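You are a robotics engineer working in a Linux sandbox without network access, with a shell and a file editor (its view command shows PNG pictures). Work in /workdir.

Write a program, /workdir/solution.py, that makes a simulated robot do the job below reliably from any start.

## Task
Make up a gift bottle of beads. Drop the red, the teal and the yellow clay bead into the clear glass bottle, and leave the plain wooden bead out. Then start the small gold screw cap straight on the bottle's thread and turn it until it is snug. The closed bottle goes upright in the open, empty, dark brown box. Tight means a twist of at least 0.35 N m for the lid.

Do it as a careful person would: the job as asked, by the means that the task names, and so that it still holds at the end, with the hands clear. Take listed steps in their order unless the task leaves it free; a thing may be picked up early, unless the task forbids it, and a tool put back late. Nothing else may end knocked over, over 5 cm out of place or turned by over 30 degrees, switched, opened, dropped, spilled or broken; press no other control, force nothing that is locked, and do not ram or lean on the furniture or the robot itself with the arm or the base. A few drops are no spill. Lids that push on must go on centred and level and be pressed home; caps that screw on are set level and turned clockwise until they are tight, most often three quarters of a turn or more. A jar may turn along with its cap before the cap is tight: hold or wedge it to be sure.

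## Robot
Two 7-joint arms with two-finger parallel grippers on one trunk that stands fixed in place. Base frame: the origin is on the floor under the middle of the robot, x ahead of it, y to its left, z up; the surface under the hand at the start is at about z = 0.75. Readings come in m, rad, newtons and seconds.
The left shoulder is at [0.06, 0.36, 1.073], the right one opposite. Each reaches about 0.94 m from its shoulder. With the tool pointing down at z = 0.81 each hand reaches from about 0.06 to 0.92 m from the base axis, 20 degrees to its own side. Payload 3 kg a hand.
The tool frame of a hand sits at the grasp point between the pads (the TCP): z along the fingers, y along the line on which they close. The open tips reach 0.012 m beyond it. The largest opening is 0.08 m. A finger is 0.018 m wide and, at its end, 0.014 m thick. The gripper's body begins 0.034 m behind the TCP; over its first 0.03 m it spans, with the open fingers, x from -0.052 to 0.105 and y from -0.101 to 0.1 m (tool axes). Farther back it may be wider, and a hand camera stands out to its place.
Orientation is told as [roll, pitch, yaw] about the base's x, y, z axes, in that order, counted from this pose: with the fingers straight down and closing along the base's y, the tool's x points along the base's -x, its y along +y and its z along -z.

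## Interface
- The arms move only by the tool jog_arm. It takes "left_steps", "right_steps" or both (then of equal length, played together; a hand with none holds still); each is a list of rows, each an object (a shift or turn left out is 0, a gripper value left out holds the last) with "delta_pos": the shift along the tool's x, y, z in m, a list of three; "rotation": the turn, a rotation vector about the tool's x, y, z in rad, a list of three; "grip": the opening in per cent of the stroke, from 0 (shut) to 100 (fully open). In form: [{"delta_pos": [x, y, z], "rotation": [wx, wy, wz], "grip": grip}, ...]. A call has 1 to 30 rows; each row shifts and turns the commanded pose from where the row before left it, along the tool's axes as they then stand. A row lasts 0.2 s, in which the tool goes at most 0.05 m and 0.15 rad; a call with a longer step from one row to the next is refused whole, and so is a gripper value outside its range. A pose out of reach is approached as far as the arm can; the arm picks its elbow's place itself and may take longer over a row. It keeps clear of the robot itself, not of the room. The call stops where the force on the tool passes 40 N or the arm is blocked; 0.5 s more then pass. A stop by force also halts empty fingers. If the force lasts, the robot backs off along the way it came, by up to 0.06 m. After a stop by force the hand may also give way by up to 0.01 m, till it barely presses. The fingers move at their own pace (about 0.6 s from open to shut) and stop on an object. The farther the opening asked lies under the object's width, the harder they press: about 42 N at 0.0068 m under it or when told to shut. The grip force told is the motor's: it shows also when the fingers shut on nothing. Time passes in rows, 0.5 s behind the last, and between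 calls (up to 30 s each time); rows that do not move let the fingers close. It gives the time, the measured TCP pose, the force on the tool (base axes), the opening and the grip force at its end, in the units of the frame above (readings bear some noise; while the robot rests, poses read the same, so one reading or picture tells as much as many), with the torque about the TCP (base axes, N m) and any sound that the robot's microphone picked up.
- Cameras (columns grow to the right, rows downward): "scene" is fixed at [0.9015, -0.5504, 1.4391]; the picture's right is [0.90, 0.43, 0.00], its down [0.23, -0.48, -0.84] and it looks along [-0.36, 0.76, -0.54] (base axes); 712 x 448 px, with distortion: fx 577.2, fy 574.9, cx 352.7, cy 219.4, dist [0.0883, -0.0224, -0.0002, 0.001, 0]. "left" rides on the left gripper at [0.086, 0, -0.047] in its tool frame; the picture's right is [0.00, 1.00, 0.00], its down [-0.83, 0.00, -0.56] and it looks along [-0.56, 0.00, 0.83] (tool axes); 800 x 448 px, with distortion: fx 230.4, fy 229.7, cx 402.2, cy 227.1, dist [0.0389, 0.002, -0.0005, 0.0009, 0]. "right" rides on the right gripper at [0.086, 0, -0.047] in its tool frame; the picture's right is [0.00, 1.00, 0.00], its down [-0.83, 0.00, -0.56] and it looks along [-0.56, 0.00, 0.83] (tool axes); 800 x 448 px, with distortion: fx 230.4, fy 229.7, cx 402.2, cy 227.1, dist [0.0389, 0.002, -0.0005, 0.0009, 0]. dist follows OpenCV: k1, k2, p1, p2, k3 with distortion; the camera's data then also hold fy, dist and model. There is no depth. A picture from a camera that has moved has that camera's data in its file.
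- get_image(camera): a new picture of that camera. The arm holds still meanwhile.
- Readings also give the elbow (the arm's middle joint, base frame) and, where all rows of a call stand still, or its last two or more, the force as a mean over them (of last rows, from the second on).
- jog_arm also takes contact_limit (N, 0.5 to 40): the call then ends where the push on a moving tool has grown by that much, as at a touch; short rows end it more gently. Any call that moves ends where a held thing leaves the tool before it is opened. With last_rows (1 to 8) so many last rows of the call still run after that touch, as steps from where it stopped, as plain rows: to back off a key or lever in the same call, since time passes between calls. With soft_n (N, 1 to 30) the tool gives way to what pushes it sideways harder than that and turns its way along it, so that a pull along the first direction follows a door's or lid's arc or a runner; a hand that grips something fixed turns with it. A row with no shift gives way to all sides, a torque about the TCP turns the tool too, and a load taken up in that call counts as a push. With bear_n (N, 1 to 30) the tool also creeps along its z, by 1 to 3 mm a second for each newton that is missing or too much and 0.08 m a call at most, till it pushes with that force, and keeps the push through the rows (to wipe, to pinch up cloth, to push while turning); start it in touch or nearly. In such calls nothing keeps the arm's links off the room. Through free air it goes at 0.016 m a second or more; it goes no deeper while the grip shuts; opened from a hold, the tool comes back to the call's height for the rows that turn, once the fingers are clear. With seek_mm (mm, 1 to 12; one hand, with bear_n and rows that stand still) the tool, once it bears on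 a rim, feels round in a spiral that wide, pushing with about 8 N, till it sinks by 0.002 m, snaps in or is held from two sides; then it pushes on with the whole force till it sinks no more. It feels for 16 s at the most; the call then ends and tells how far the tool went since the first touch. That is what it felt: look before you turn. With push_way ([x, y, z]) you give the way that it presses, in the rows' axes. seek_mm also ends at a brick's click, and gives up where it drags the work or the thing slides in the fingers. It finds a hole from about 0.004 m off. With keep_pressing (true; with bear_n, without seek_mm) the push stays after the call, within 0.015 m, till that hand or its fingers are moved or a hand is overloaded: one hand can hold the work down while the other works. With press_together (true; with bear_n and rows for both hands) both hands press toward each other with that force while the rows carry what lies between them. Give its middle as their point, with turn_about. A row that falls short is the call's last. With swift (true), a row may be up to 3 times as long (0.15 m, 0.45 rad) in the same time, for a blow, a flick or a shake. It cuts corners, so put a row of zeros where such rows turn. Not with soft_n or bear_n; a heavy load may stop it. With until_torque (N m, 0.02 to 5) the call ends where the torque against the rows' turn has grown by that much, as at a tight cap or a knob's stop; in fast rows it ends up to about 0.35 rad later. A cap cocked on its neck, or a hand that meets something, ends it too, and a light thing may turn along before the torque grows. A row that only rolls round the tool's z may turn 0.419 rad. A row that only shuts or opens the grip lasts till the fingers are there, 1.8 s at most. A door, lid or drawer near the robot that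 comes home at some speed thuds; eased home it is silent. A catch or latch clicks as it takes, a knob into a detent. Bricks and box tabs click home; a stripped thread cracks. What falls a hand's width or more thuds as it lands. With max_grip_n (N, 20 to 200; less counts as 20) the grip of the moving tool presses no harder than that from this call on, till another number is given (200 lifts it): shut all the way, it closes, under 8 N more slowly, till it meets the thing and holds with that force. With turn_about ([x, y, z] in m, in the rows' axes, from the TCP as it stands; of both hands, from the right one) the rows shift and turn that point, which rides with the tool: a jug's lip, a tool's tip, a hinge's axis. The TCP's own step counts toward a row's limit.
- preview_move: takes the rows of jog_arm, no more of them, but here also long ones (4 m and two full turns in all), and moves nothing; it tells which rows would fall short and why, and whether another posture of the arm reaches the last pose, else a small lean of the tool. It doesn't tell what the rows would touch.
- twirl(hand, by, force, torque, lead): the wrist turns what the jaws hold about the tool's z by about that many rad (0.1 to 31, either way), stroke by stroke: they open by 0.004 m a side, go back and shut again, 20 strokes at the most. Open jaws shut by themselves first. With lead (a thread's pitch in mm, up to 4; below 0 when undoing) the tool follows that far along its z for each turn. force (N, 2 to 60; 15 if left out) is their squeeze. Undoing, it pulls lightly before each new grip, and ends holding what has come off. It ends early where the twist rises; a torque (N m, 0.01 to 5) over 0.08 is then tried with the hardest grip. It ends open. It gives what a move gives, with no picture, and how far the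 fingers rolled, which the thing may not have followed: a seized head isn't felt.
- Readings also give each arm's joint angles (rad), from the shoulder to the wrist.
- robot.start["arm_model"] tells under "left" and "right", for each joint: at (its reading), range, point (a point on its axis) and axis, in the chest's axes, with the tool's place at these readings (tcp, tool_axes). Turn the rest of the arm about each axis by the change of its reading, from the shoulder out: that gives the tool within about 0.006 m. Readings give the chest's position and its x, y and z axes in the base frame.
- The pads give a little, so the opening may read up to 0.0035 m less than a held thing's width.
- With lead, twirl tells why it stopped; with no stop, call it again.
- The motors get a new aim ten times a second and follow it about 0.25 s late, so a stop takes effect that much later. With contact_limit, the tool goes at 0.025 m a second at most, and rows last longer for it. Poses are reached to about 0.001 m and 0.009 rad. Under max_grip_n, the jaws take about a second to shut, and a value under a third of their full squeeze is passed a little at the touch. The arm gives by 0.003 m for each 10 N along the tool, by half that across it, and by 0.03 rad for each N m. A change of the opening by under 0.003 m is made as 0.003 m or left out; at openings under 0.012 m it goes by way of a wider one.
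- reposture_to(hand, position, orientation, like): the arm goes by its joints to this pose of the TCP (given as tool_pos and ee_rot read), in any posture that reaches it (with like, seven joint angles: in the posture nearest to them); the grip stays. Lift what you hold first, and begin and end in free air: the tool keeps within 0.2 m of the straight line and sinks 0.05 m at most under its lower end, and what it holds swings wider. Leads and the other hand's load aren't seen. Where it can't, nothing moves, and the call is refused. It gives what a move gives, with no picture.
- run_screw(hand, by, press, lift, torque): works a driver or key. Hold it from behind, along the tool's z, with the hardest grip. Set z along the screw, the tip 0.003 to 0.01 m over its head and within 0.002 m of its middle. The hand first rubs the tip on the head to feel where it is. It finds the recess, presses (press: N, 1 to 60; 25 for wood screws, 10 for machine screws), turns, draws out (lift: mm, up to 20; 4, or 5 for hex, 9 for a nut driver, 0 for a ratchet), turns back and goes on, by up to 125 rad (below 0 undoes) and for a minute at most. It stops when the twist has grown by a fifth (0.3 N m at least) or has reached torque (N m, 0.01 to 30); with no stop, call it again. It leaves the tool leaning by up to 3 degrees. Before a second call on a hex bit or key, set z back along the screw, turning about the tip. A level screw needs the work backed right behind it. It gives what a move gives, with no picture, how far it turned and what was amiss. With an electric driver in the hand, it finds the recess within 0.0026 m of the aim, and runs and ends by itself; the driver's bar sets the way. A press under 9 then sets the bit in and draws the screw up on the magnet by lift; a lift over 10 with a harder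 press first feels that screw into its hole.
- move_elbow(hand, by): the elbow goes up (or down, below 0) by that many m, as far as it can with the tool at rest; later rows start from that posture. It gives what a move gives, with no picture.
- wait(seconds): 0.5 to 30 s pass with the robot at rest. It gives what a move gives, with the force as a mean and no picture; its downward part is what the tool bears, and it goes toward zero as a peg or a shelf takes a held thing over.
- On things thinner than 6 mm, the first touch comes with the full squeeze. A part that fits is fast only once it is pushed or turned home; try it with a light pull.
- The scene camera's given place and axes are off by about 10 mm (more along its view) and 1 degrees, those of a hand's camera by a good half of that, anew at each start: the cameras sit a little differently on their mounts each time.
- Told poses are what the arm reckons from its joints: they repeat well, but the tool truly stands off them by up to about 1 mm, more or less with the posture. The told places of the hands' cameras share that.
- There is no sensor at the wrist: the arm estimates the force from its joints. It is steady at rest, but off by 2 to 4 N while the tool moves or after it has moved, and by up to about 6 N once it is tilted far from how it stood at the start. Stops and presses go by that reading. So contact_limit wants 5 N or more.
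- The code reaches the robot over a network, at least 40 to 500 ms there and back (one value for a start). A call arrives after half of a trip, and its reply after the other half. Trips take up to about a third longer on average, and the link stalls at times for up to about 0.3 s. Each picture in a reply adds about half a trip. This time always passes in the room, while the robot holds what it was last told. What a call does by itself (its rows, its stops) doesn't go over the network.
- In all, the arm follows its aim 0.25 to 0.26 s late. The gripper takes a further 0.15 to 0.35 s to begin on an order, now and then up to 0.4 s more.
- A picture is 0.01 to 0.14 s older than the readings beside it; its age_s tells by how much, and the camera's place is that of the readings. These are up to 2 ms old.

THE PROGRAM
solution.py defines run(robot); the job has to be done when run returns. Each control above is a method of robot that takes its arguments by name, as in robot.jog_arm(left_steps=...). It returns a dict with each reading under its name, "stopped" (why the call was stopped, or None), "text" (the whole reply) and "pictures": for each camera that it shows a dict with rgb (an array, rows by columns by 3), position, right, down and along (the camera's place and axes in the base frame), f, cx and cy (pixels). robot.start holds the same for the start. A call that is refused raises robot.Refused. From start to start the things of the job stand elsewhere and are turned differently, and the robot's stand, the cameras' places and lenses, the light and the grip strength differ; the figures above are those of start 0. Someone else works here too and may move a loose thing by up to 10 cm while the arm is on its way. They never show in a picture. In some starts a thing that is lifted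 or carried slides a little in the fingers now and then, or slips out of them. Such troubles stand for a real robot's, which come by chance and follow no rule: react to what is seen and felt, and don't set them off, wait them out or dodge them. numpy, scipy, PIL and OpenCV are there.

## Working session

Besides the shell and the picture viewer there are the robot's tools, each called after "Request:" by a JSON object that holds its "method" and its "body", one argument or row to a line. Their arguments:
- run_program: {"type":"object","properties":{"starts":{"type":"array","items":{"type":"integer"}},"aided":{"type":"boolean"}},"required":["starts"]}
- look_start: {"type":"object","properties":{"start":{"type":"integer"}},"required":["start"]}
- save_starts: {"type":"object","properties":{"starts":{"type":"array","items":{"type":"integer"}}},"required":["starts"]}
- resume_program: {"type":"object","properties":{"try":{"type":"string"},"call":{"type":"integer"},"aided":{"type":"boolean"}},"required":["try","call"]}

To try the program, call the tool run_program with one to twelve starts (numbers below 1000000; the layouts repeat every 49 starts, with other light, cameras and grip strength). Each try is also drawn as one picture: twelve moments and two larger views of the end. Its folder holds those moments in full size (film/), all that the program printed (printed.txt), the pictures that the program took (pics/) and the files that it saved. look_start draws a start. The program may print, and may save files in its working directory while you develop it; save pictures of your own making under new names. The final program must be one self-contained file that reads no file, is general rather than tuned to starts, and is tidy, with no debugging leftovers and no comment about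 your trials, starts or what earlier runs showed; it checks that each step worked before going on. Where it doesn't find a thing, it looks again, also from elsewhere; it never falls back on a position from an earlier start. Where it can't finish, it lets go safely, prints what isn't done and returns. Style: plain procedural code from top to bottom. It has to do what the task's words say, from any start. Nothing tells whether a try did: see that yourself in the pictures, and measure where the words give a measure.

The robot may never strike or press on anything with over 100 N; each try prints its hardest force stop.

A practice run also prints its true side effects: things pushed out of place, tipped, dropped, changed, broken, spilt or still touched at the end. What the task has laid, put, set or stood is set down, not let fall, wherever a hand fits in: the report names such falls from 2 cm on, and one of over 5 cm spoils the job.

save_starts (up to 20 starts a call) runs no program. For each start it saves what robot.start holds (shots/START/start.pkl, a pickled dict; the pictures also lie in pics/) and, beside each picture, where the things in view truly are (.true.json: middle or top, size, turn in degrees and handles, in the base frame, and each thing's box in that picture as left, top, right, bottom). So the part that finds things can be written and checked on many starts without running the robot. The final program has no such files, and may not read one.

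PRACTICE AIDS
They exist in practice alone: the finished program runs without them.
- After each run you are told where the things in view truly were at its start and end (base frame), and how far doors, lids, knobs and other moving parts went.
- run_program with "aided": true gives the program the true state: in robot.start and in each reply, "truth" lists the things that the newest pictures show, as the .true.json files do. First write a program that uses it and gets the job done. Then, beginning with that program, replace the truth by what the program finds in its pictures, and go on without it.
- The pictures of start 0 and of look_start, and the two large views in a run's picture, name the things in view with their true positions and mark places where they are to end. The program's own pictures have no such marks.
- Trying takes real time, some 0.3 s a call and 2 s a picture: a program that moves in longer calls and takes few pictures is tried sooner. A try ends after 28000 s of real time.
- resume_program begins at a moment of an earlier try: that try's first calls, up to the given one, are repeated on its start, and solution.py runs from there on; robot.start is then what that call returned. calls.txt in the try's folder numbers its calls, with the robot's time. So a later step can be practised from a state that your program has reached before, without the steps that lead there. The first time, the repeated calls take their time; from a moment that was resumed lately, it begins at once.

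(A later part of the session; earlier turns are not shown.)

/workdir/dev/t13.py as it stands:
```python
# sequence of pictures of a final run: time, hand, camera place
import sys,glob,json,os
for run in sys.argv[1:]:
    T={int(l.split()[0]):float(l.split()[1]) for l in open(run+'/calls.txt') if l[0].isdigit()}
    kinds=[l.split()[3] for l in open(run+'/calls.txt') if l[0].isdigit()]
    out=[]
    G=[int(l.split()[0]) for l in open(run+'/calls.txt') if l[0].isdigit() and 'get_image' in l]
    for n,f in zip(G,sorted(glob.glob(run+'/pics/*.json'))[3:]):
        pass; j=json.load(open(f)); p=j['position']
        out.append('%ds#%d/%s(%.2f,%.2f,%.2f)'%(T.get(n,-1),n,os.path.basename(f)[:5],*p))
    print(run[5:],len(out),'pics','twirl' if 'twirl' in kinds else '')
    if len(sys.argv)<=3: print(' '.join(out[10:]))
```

View /tmp/ends_final.png

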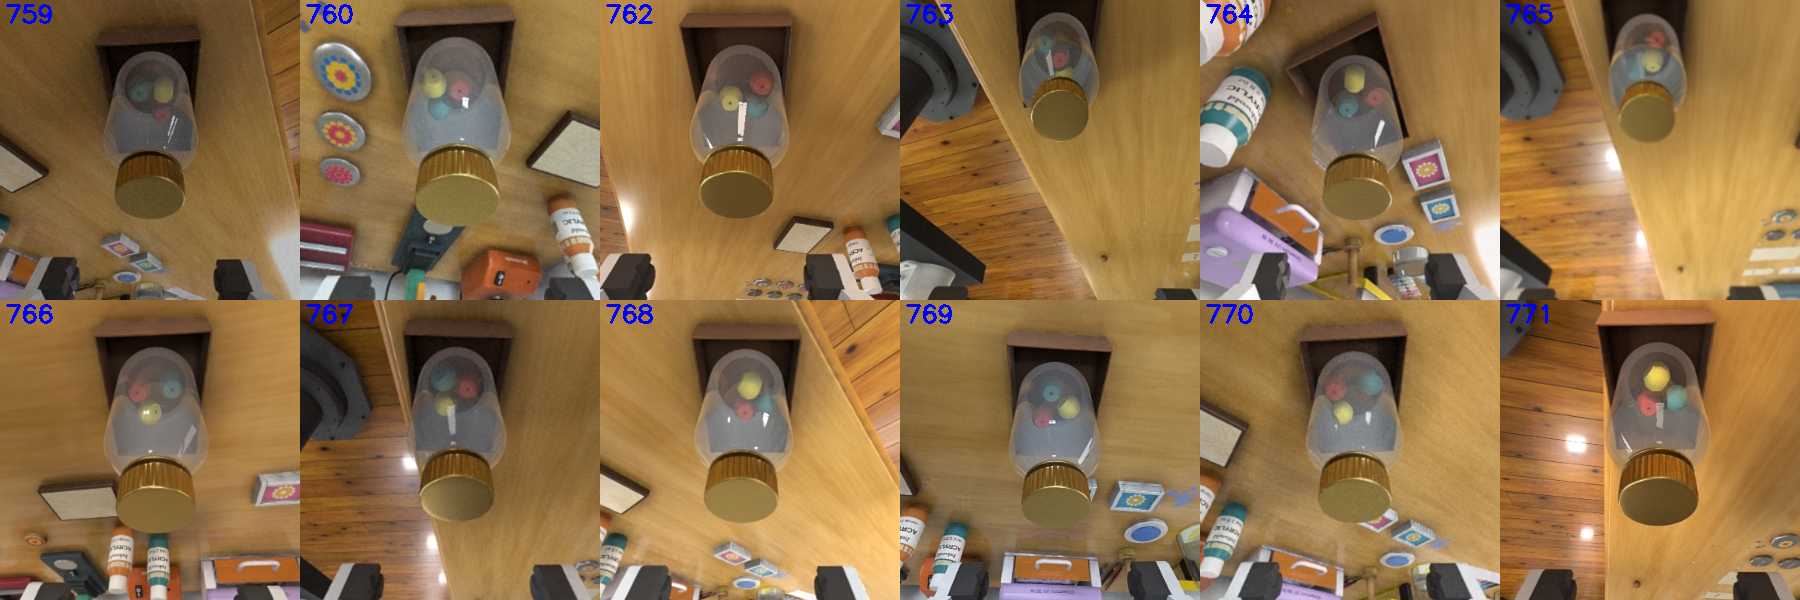

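View /workdir/runs/089_start762/film.png

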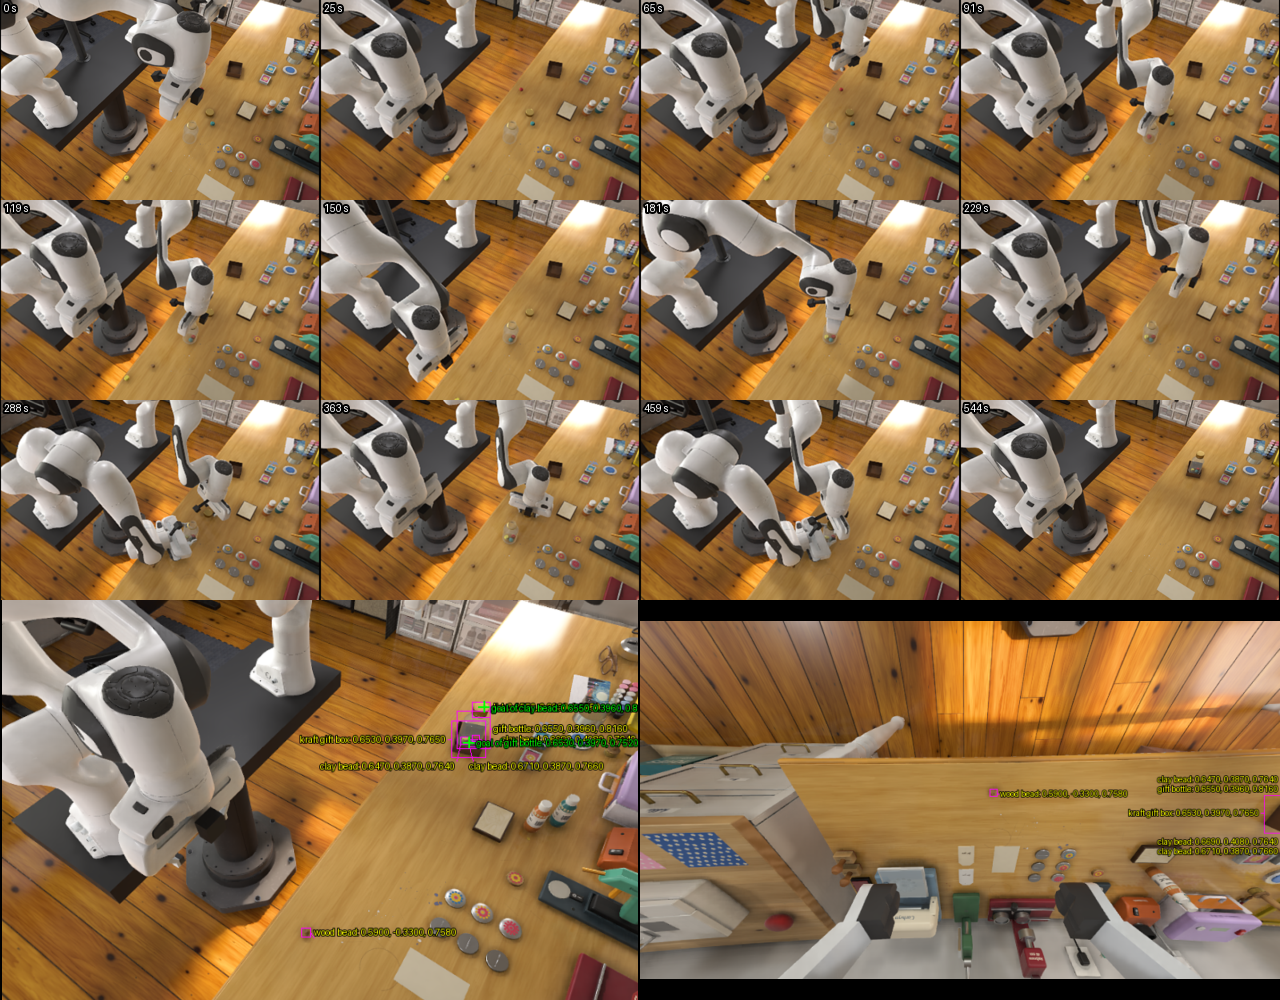

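```bash
cd /workdir && for s in 764 766 767 768 769 770; do python dev/t13.py runs/089_start$s; done 2>&1 | cut -c1-1800
```

```text
089_start764 35 pics 
59s#43/051_r(0.59,-0.28,0.98) 84s#58/071_r(0.48,-0.05,0.98) 90s#63/077_r(0.47,-0.23,0.98) 104s#68/084_r(0.48,-0.04,0.98) 108s#72/088_r(0.48,-0.04,0.94) 110s#75/092_r(0.48,-0.04,0.98) 114s#77/094_r(0.61,-0.23,0.98) 131s#85/104_r(0.48,-0.04,0.98) 133s#87/106_r(0.48,-0.04,0.94) 137s#91/111_r(0.48,-0.04,0.98) 141s#95/115_r(0.51,-0.41,0.98) 160s#106/128_r(0.51,-0.42,0.98) 163s#109/131_r(0.45,-0.42,0.98) 179s#115/138_r(0.48,-0.04,0.98) 181s#117/141_r(0.48,-0.04,0.94) 184s#121/145_r(0.48,-0.04,0.98) 188s#125/149_r(0.49,-0.09,0.98) 201s#132/157_l(0.75,0.04,0.97) 240s#148/176_r(0.55,-0.12,0.95) 249s#153/181_l(0.48,-0.05,0.97) 329s#205/238_l(0.82,0.22,0.95) 335s#210/244_l(0.52,-0.12,0.95) 350s#219/253_l(0.81,0.22,0.94) 364s#228/263_l(0.82,0.21,0.95) 364s#229/264_l(0.82,0.21,0.95)
089_start766 33 pics 
70s#46/055_l(0.48,0.15,0.98) 97s#64/077_l(0.56,-0.02,0.98) 103s#69/083_l(0.65,0.12,0.98) 122s#80/096_l(0.55,-0.05,0.98) 127s#85/102_l(0.55,-0.05,0.94) 130s#88/105_l(0.55,-0.05,0.98) 142s#95/114_r(0.77,-0.22,0.98) 160s#103/124_r(0.55,-0.05,0.98) 163s#105/126_r(0.55,-0.05,0.94) 166s#108/129_r(0.55,-0.05,0.98) 168s#110/131_r(0.69,-0.15,0.98) 185s#119/142_r(0.55,-0.05,0.98) 191s#124/148_r(0.55,-0.06,0.94) 196s#130/154_r(0.55,-0.06,0.98) 199s#133/158_r(0.56,-0.09,0.98) 210s#140/166_l(0.69,0.19,0.98) 253s#160/189_r(0.62,-0.13,0.95) 264s#166/195_l(0.55,-0.06,0.98) 347s#215/249_l(0.58,0.34,0.95) 354s#220/255_l(0.54,-0.04,0.95) 368s#228/263_l(0.58,0.34,0.95) 382s#237/273_l(0.58,0.35,0.96) 382s#238/274_l(0.58,0.35,0.95)
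089_start767 31 pics 
64s#37/045_r(0.70,-0.13,0.98) 81s#45/056_r(0.55,-0.08,0.98) 85s#48/059_r(0.54,-0.08,0.94) 91s#54/066_r(0.55,-0.08,0.98) 96s#58/071_r(0.70,-0.37,0.98) 111s#63/078_r(0.55,-0.08,0.98) 115s#66/081_r(0.55,-0.08,0.94) 118s#69/085_r(0.55,-0.08,0.98) 123s#73/089_r(0.53,-0.39,0.98) 142s#82/101_r(0.55,-0.08,0.98) 146s#85/104_r(0.55,-0.08,0.94) 150s#89/109_r(0.55,-0.08,0.98) 155s#94/114_r(0.55,-0.12,0.98) 166s#101/122_l(0.64,0.09,0.98) 215s#125/151_r(0.61,-0.16,0.95) 226s#131/157_l(0.55,-0.09,0.98) 307s#173/205_l(0.62,0.42,0.95) 313s#177/209_l(0.64,0.01,0.95) 329s#186/219_l(0.62,0.42,0.95) 341s#193/227_l(0.62,0.42,0.95) 342s#194/228_l(0.62,0.42,0.95)
089_start768 33 pics 
59s#38/045_r(0.53,-0.24,0.98) 81s#53/063_r(0.54,-0.12,0.98) 92s#59/071_l(0.72,0.09,0.97) 109s#67/081_l(0.53,-0.10,0.98) 112s#70/084_l(0.54,-0.10,0.94) 115s#73/088_l(0.54,-0.10,0.98) 126s#81/097_r(0.43,-0.36,0.98) 142s#88/107_r(0.54,-0.10,0.98) 148s#93/112_r(0.54,-0.10,0.94) 151s#97/117_r(0.54,-0.10,0.98) 156s#100/120_r(0.77,-0.25,0.98) 174s#107/129_r(0.54,-0.10,0.98) 176s#109/131_r(0.54,-0.10,0.94) 180s#113/135_r(0.54,-0.10,0.98) 183s#116/139_r(0.54,-0.13,0.98) 196s#123/147_l(0.69,0.13,0.98) 241s#146/173_r(0.60,-0.17,0.95) 253s#154/182_l(0.54,-0.10,0.98) 336s#201/234_l(0.52,0.12,0.95) 342s#206/239_l(0.56,-0.17,0.95) 356s#214/248_l(0.52,0.12,0.95) 369s#223/258_l(0.52,0.12,0.95) 369s#224/259_l(0.52,0.12,0.95)
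089_start769 35 pics 
50s#35/041_r(0.67,-0.06,0.98) 72s#48/058_r(0.48,0.07,0.98) 76s#51/061_r(0.51,-0.14,0.98) 89s#56/068_r(0.47,0.11,0.98) 92s#59/071_r(0.47,0.11,0.94) 96s#64/077_r(0.47,0.11,0.98) 108s#71/086_l(0.48,0.15,0.98) 128s#84/102_l(0.48,-0.02,0.98) 139s#91/111_r(0.52,-0.26,0.98) 154s#98/119_r(0.48,-0.05,0.98) 158s#102/124_r(0.48,-0.05,0.94) 160s#105/127_r(0.48,-0.05,0.98) 165s#109/132_r(0.68,-0.22,0.98) 180s#114/138_r(0.47,-0.05,0.98) 183s#117/141_r(0.48,-0.05,0.94) 185s#120/145_r(0.48,-0.05,0.98) 190s#125/150_r(0.49,-0.10,0.98) 202s#132/158_l(0.75,0.05,0.98) 245s#154/183_r(0.54,-0.13,0.95) 255s#161/190_l(0.48,-0.07,0.98) 323s#201/235_l(0.60,0.37,0.95) 328s#205/239_l(0.46,-0.07,0.95) 344s#215/250_l(0.60,0.37,0.95) 356s#224/259_l(0.60,0.37,0.95) 356s#225/260_l(0.60,0.37,0.95)
089_start770 33 pics 
57s#42/049_r(0.54,-0.12,0.98) 77s#56/067_r(0.49,-0.09,0.98) 86s#62/075_l(0.50,0.23,0.98) 103s#71/086_l(0.48,-0.06,0.98) 107s#74/090_l(0.48,-0.05,0.94) 110s#78/094_l(0.48,-0.05,0.98) 121s#85/103_r(0.67,-0.28,0.98) 136s#91/111_r(0.48,-0.05,0.98) 141s#96/116_r(0.48,-0.05,0.94) 143s#99/120_r(0.48,-0.05,0.98) 146s#101/122_r(0.57,-0.26,0.98) 165s#112/135_r(0.48,-0.05,0.98) 170s#117/140_r(0.48,-0.05,0.94) 175s#123/147_r(0.48,-0.05,0.98) 178s#126/150_r(0.49,-0.10,0.98) 192s#134/159_l(0.76,0.05,0.98) 235s#154/183_r(0.55,-0.13,0.95) 247s#163/193_l(0.48,-0.07,0.98) 339s#222/257_l(0.61,0.22,0.95) 344s#226/262_l(0.49,-0.11,0.96) 357s#233/269_l(0.61,0.22,0.95) 369s#240/277_l(0.61,0.22,0.95) 369s#241/278_l(0.61,0.22,0.95)
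```

```bash
cd /workdir && cat > /tmp/mont.py <<'E'
import glob,cv2,numpy as np,sys
rows=[("759",["117","123","125","151","184","197"]),
      ("762",["099","113","115","174","213","226"]),
      ("764",["115","128","131","157","176","181"]),
      ("760",["147","175","224","227","432","462"]),
      ("771",["193","221","360","390","534","561"])]
out=[]
for s,ids in rows:
    r=[]
    for i in ids:
        f=glob.glob(f"runs/089_start{s}/pics/{i}_*.png")+glob.glob(f"runs/089_start{s}/pics/{i}_*.jpg")
        f=[x for x in f if 'scene' not in x]
        im=cv2.imread(f[0])[:,200:600] if f else np.zeros((448,400,3),np.uint8)
        im=cv2.resize(im,(300,336))
        cv2.putText(im,f"{s}/{i}",(5,20),0,0.6,(255,0,0),2)
        r.append(im)
    out.append(np.hstack(r))
cv2.imwrite("/tmp/retries.png",np.vstack(out))
E
python /tmp/mont.py; sed -n '97,103p;127,154p' runs/089_start759/calls.txt | tr '\n' ';'; echo; sed -n '146,180p' runs/089_start762/calls.txt | tr '\n' ';'; echo;  sed -n '147,166p' runs/089_start760/calls.txt | tr '\n' ';'; echo; sed -n '162,180p;316,338p' runs/089_start771/calls.txt | tr '\n' ';'
```

```text
97 167.2 s jog_arm;98 169.9 s jog_arm;99 171.4 s jog_arm;100 173.9 s jog_arm;101 174.2 s get_image;102 175.4 s jog_arm;103 175.6 s get_image;127 214.8 s jog_arm;128 215.7 s jog_arm;129 223.2 s jog_arm;130 224.9 s jog_arm;131 226.4 s jog_arm;132 228.9 s jog_arm;133 232.0 s jog_arm;134 232.9 s jog_arm;135 240.3 s jog_arm;136 242.2 s jog_arm;137 244.2 s jog_arm;138 245.1 s jog_arm;139 247.5 s jog_arm;140 249.2 s jog_arm;141 250.1 s jog_arm;142 254.0 s jog_arm;143 255.7 s jog_arm;144 256.6 s jog_arm;145 259.2 s jog_arm;146 259.4 s get_image;147 262.1 s jog_arm;148 263.0 s jog_arm;149 263.9 s jog_arm;150 265.4 s jog_arm;151 269.2 s jog_arm;152 270.9 s jog_arm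;153 271.8 s jog_arm;154 272.0 s get_image;
146 250.8 s get_image;147 253.5 s jog_arm;148 256.1 s jog_arm;149 273.4 s jog_arm;150 274.7 s jog_arm;151 277.8 s jog_arm;152 285.5 s jog_arm;153 286.9 s jog_arm;154 288.2 s jog_arm;155 289.1 s jog_arm;156 290.1 s jog_arm;157 293.0 s jog_arm;158 294.8 s jog_arm;159 296.9 s jog_arm;160 299.2 s jog_arm;161 300.8 s jog_arm;162 302.3 s jog_arm;163 304.4 s jog_arm;164 309.2 s jog_arm;165 310.1 s jog_arm;166 313.8 s jog_arm;167 315.4 s jog_arm;168 316.6 s jog_arm;169 317.9 s jog_arm;170 321.0 s jog_arm;171 321.9 s jog_arm;172 322.9 s jog_arm;173 323.1 s get_image;174 326.0 s jog_arm;175 327.0 s jog_arm;176 328.0 s jog_arm;177 331.9 s jog_arm;178 333.5 s jog_arm;179 334.4 s jog_arm;180 334.7 s get_image;
147 237.8 s get_image;148 240.8 s jog_arm;149 242.7 s jog_arm;150 244.4 s jog_arm;151 245.7 s jog_arm;152 247.4 s jog_arm;153 248.3 s jog_arm;154 249.6 s jog_arm;155 251.0 s jog_arm;156 252.5 s jog_arm;157 254.6 s jog_arm;158 259.1 s jog_arm;159 260.0 s jog_arm;160 260.9 s jog_arm;161 263.9 s jog_arm;162 265.4 s jog_arm;163 268.8 s jog_arm;164 270.4 s jog_arm;165 271.3 s jog_arm;166 271.5 s get_image;
162 274.1 s get_image;163 275.4 s jog_arm;164 283.0 s jog_arm;165 285.0 s jog_arm;166 286.5 s jog_arm;167 289.2 s jog_arm;168 292.4 s jog_arm;169 300.0 s jog_arm;170 302.4 s jog_arm;171 304.7 s jog_arm;172 307.2 s jog_arm;173 309.0 s jog_arm;174 310.1 s jog_arm;175 313.4 s jog_arm;176 314.4 s jog_arm;177 315.5 s jog_arm;178 318.2 s jog_arm;179 318.6 s get_image;180 321.5 s jog_arm;316 569.1 s get_image;317 570.4 s jog_arm;318 578.0 s jog_arm;319 580.1 s jog_arm;320 581.8 s jog_arm;321 584.4 s jog_arm;322 587.7 s jog_arm;323 588.8 s jog_arm;324 589.9 s jog_arm;325 597.4 s jog_arm;326 599.3 s jog_arm;327 601.4 s jog_arm;328 602.5 s jog_arm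;329 603.5 s jog_arm;330 605.9 s jog_arm;331 607.6 s jog_arm;332 608.7 s jog_arm;333 612.0 s jog_arm;334 613.0 s jog_arm;335 614.1 s jog_arm;336 616.8 s jog_arm;337 617.8 s jog_arm;338 618.2 s get_image;
```

View /tmp/retries.png

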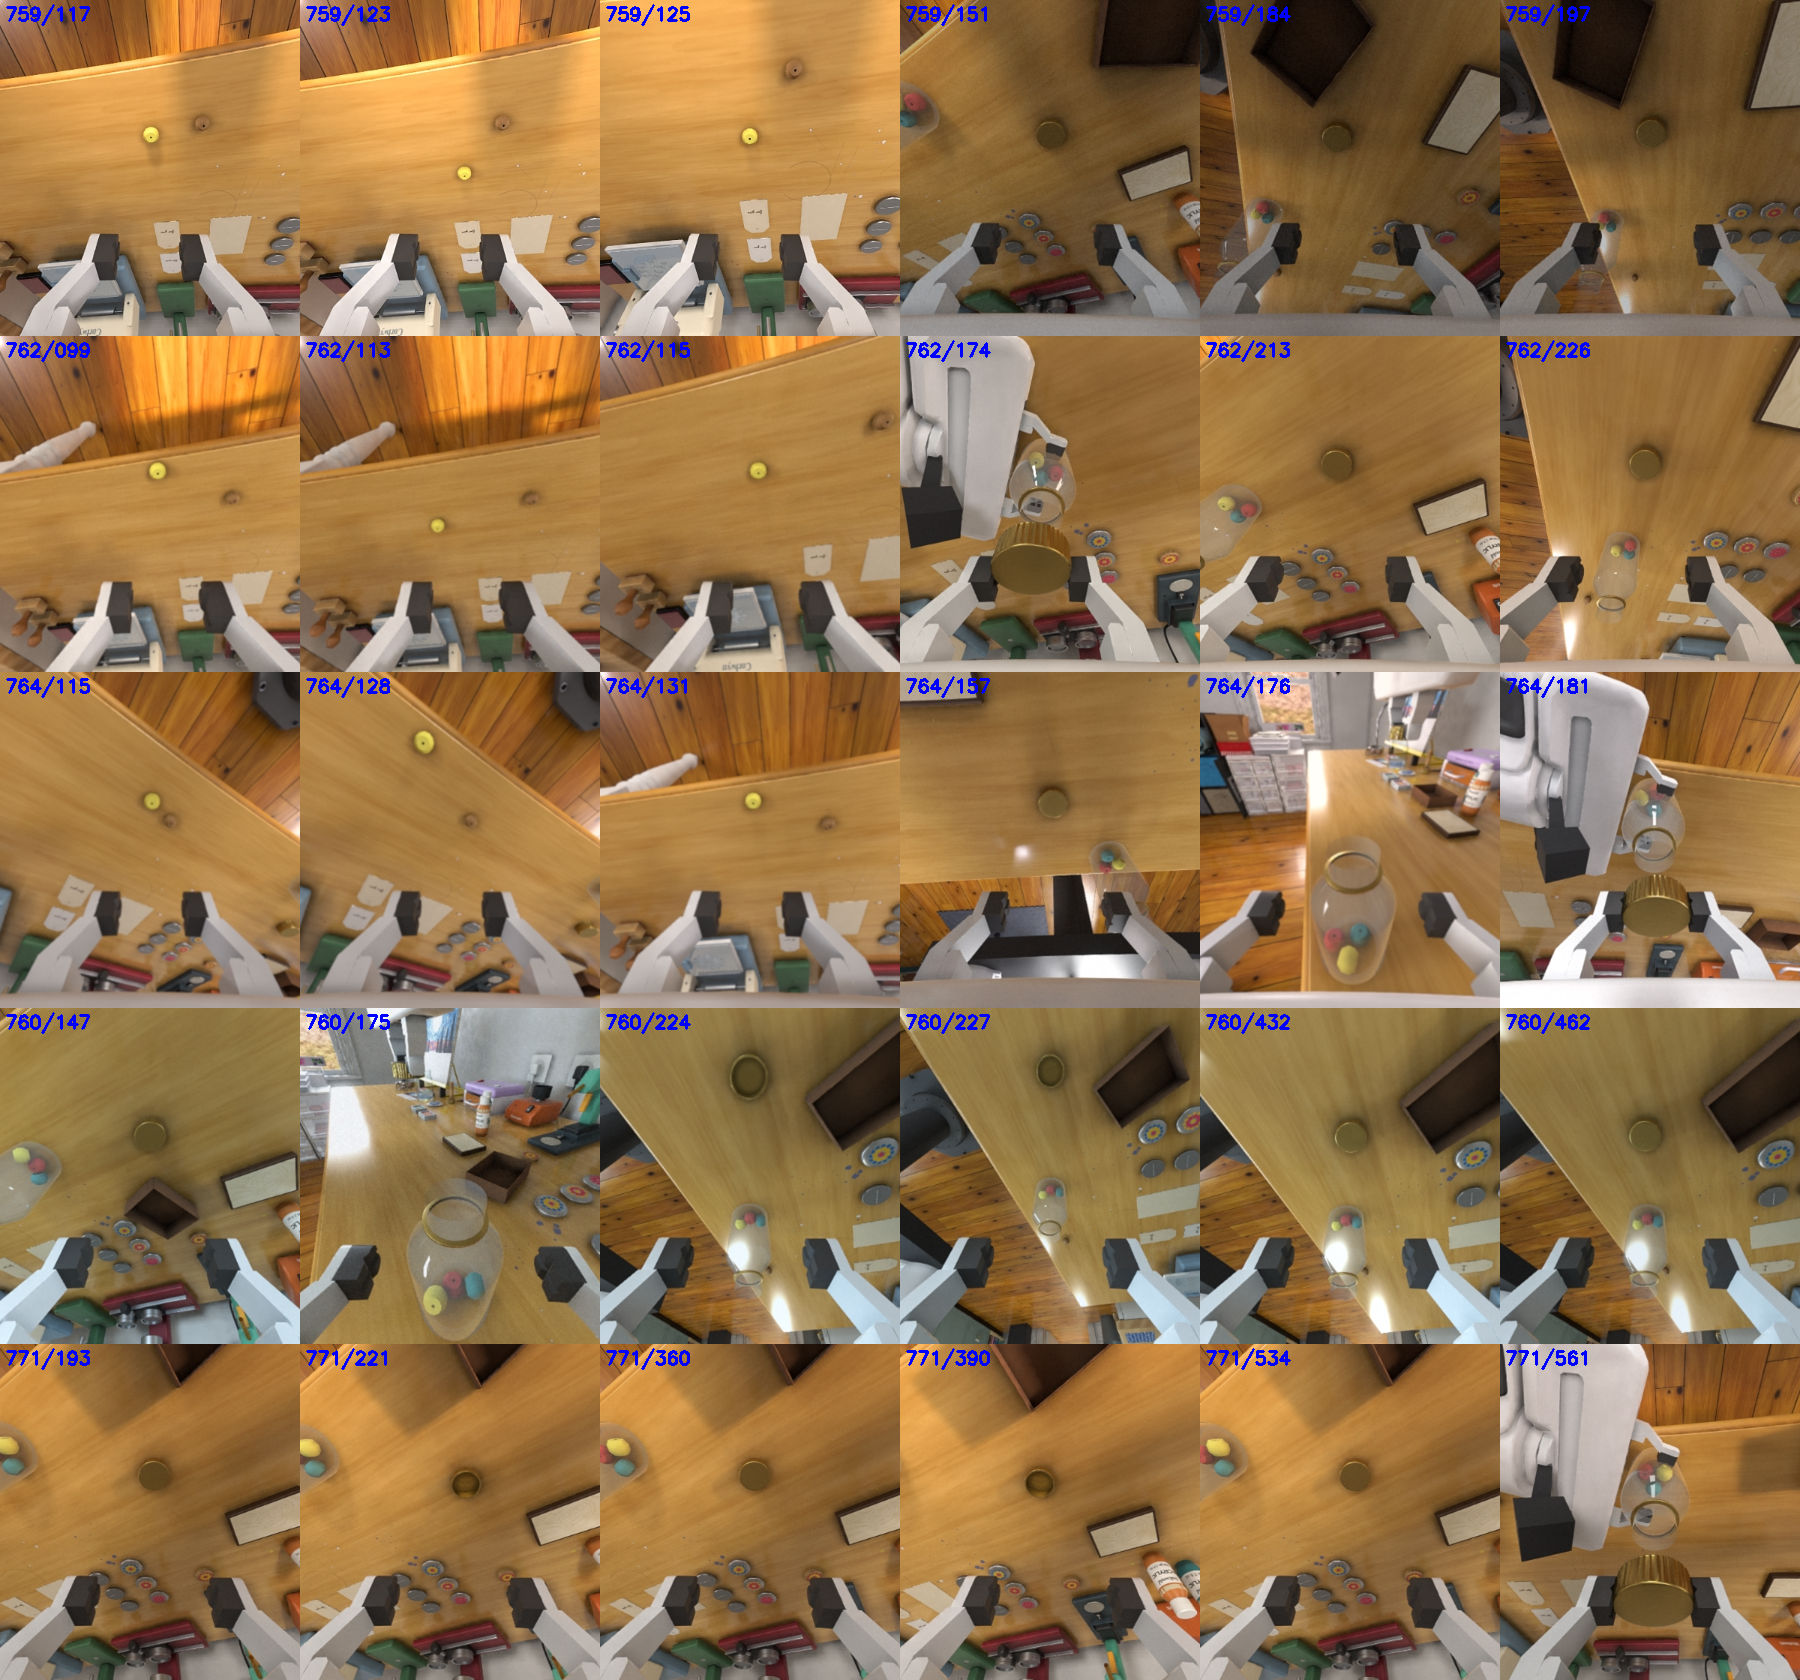

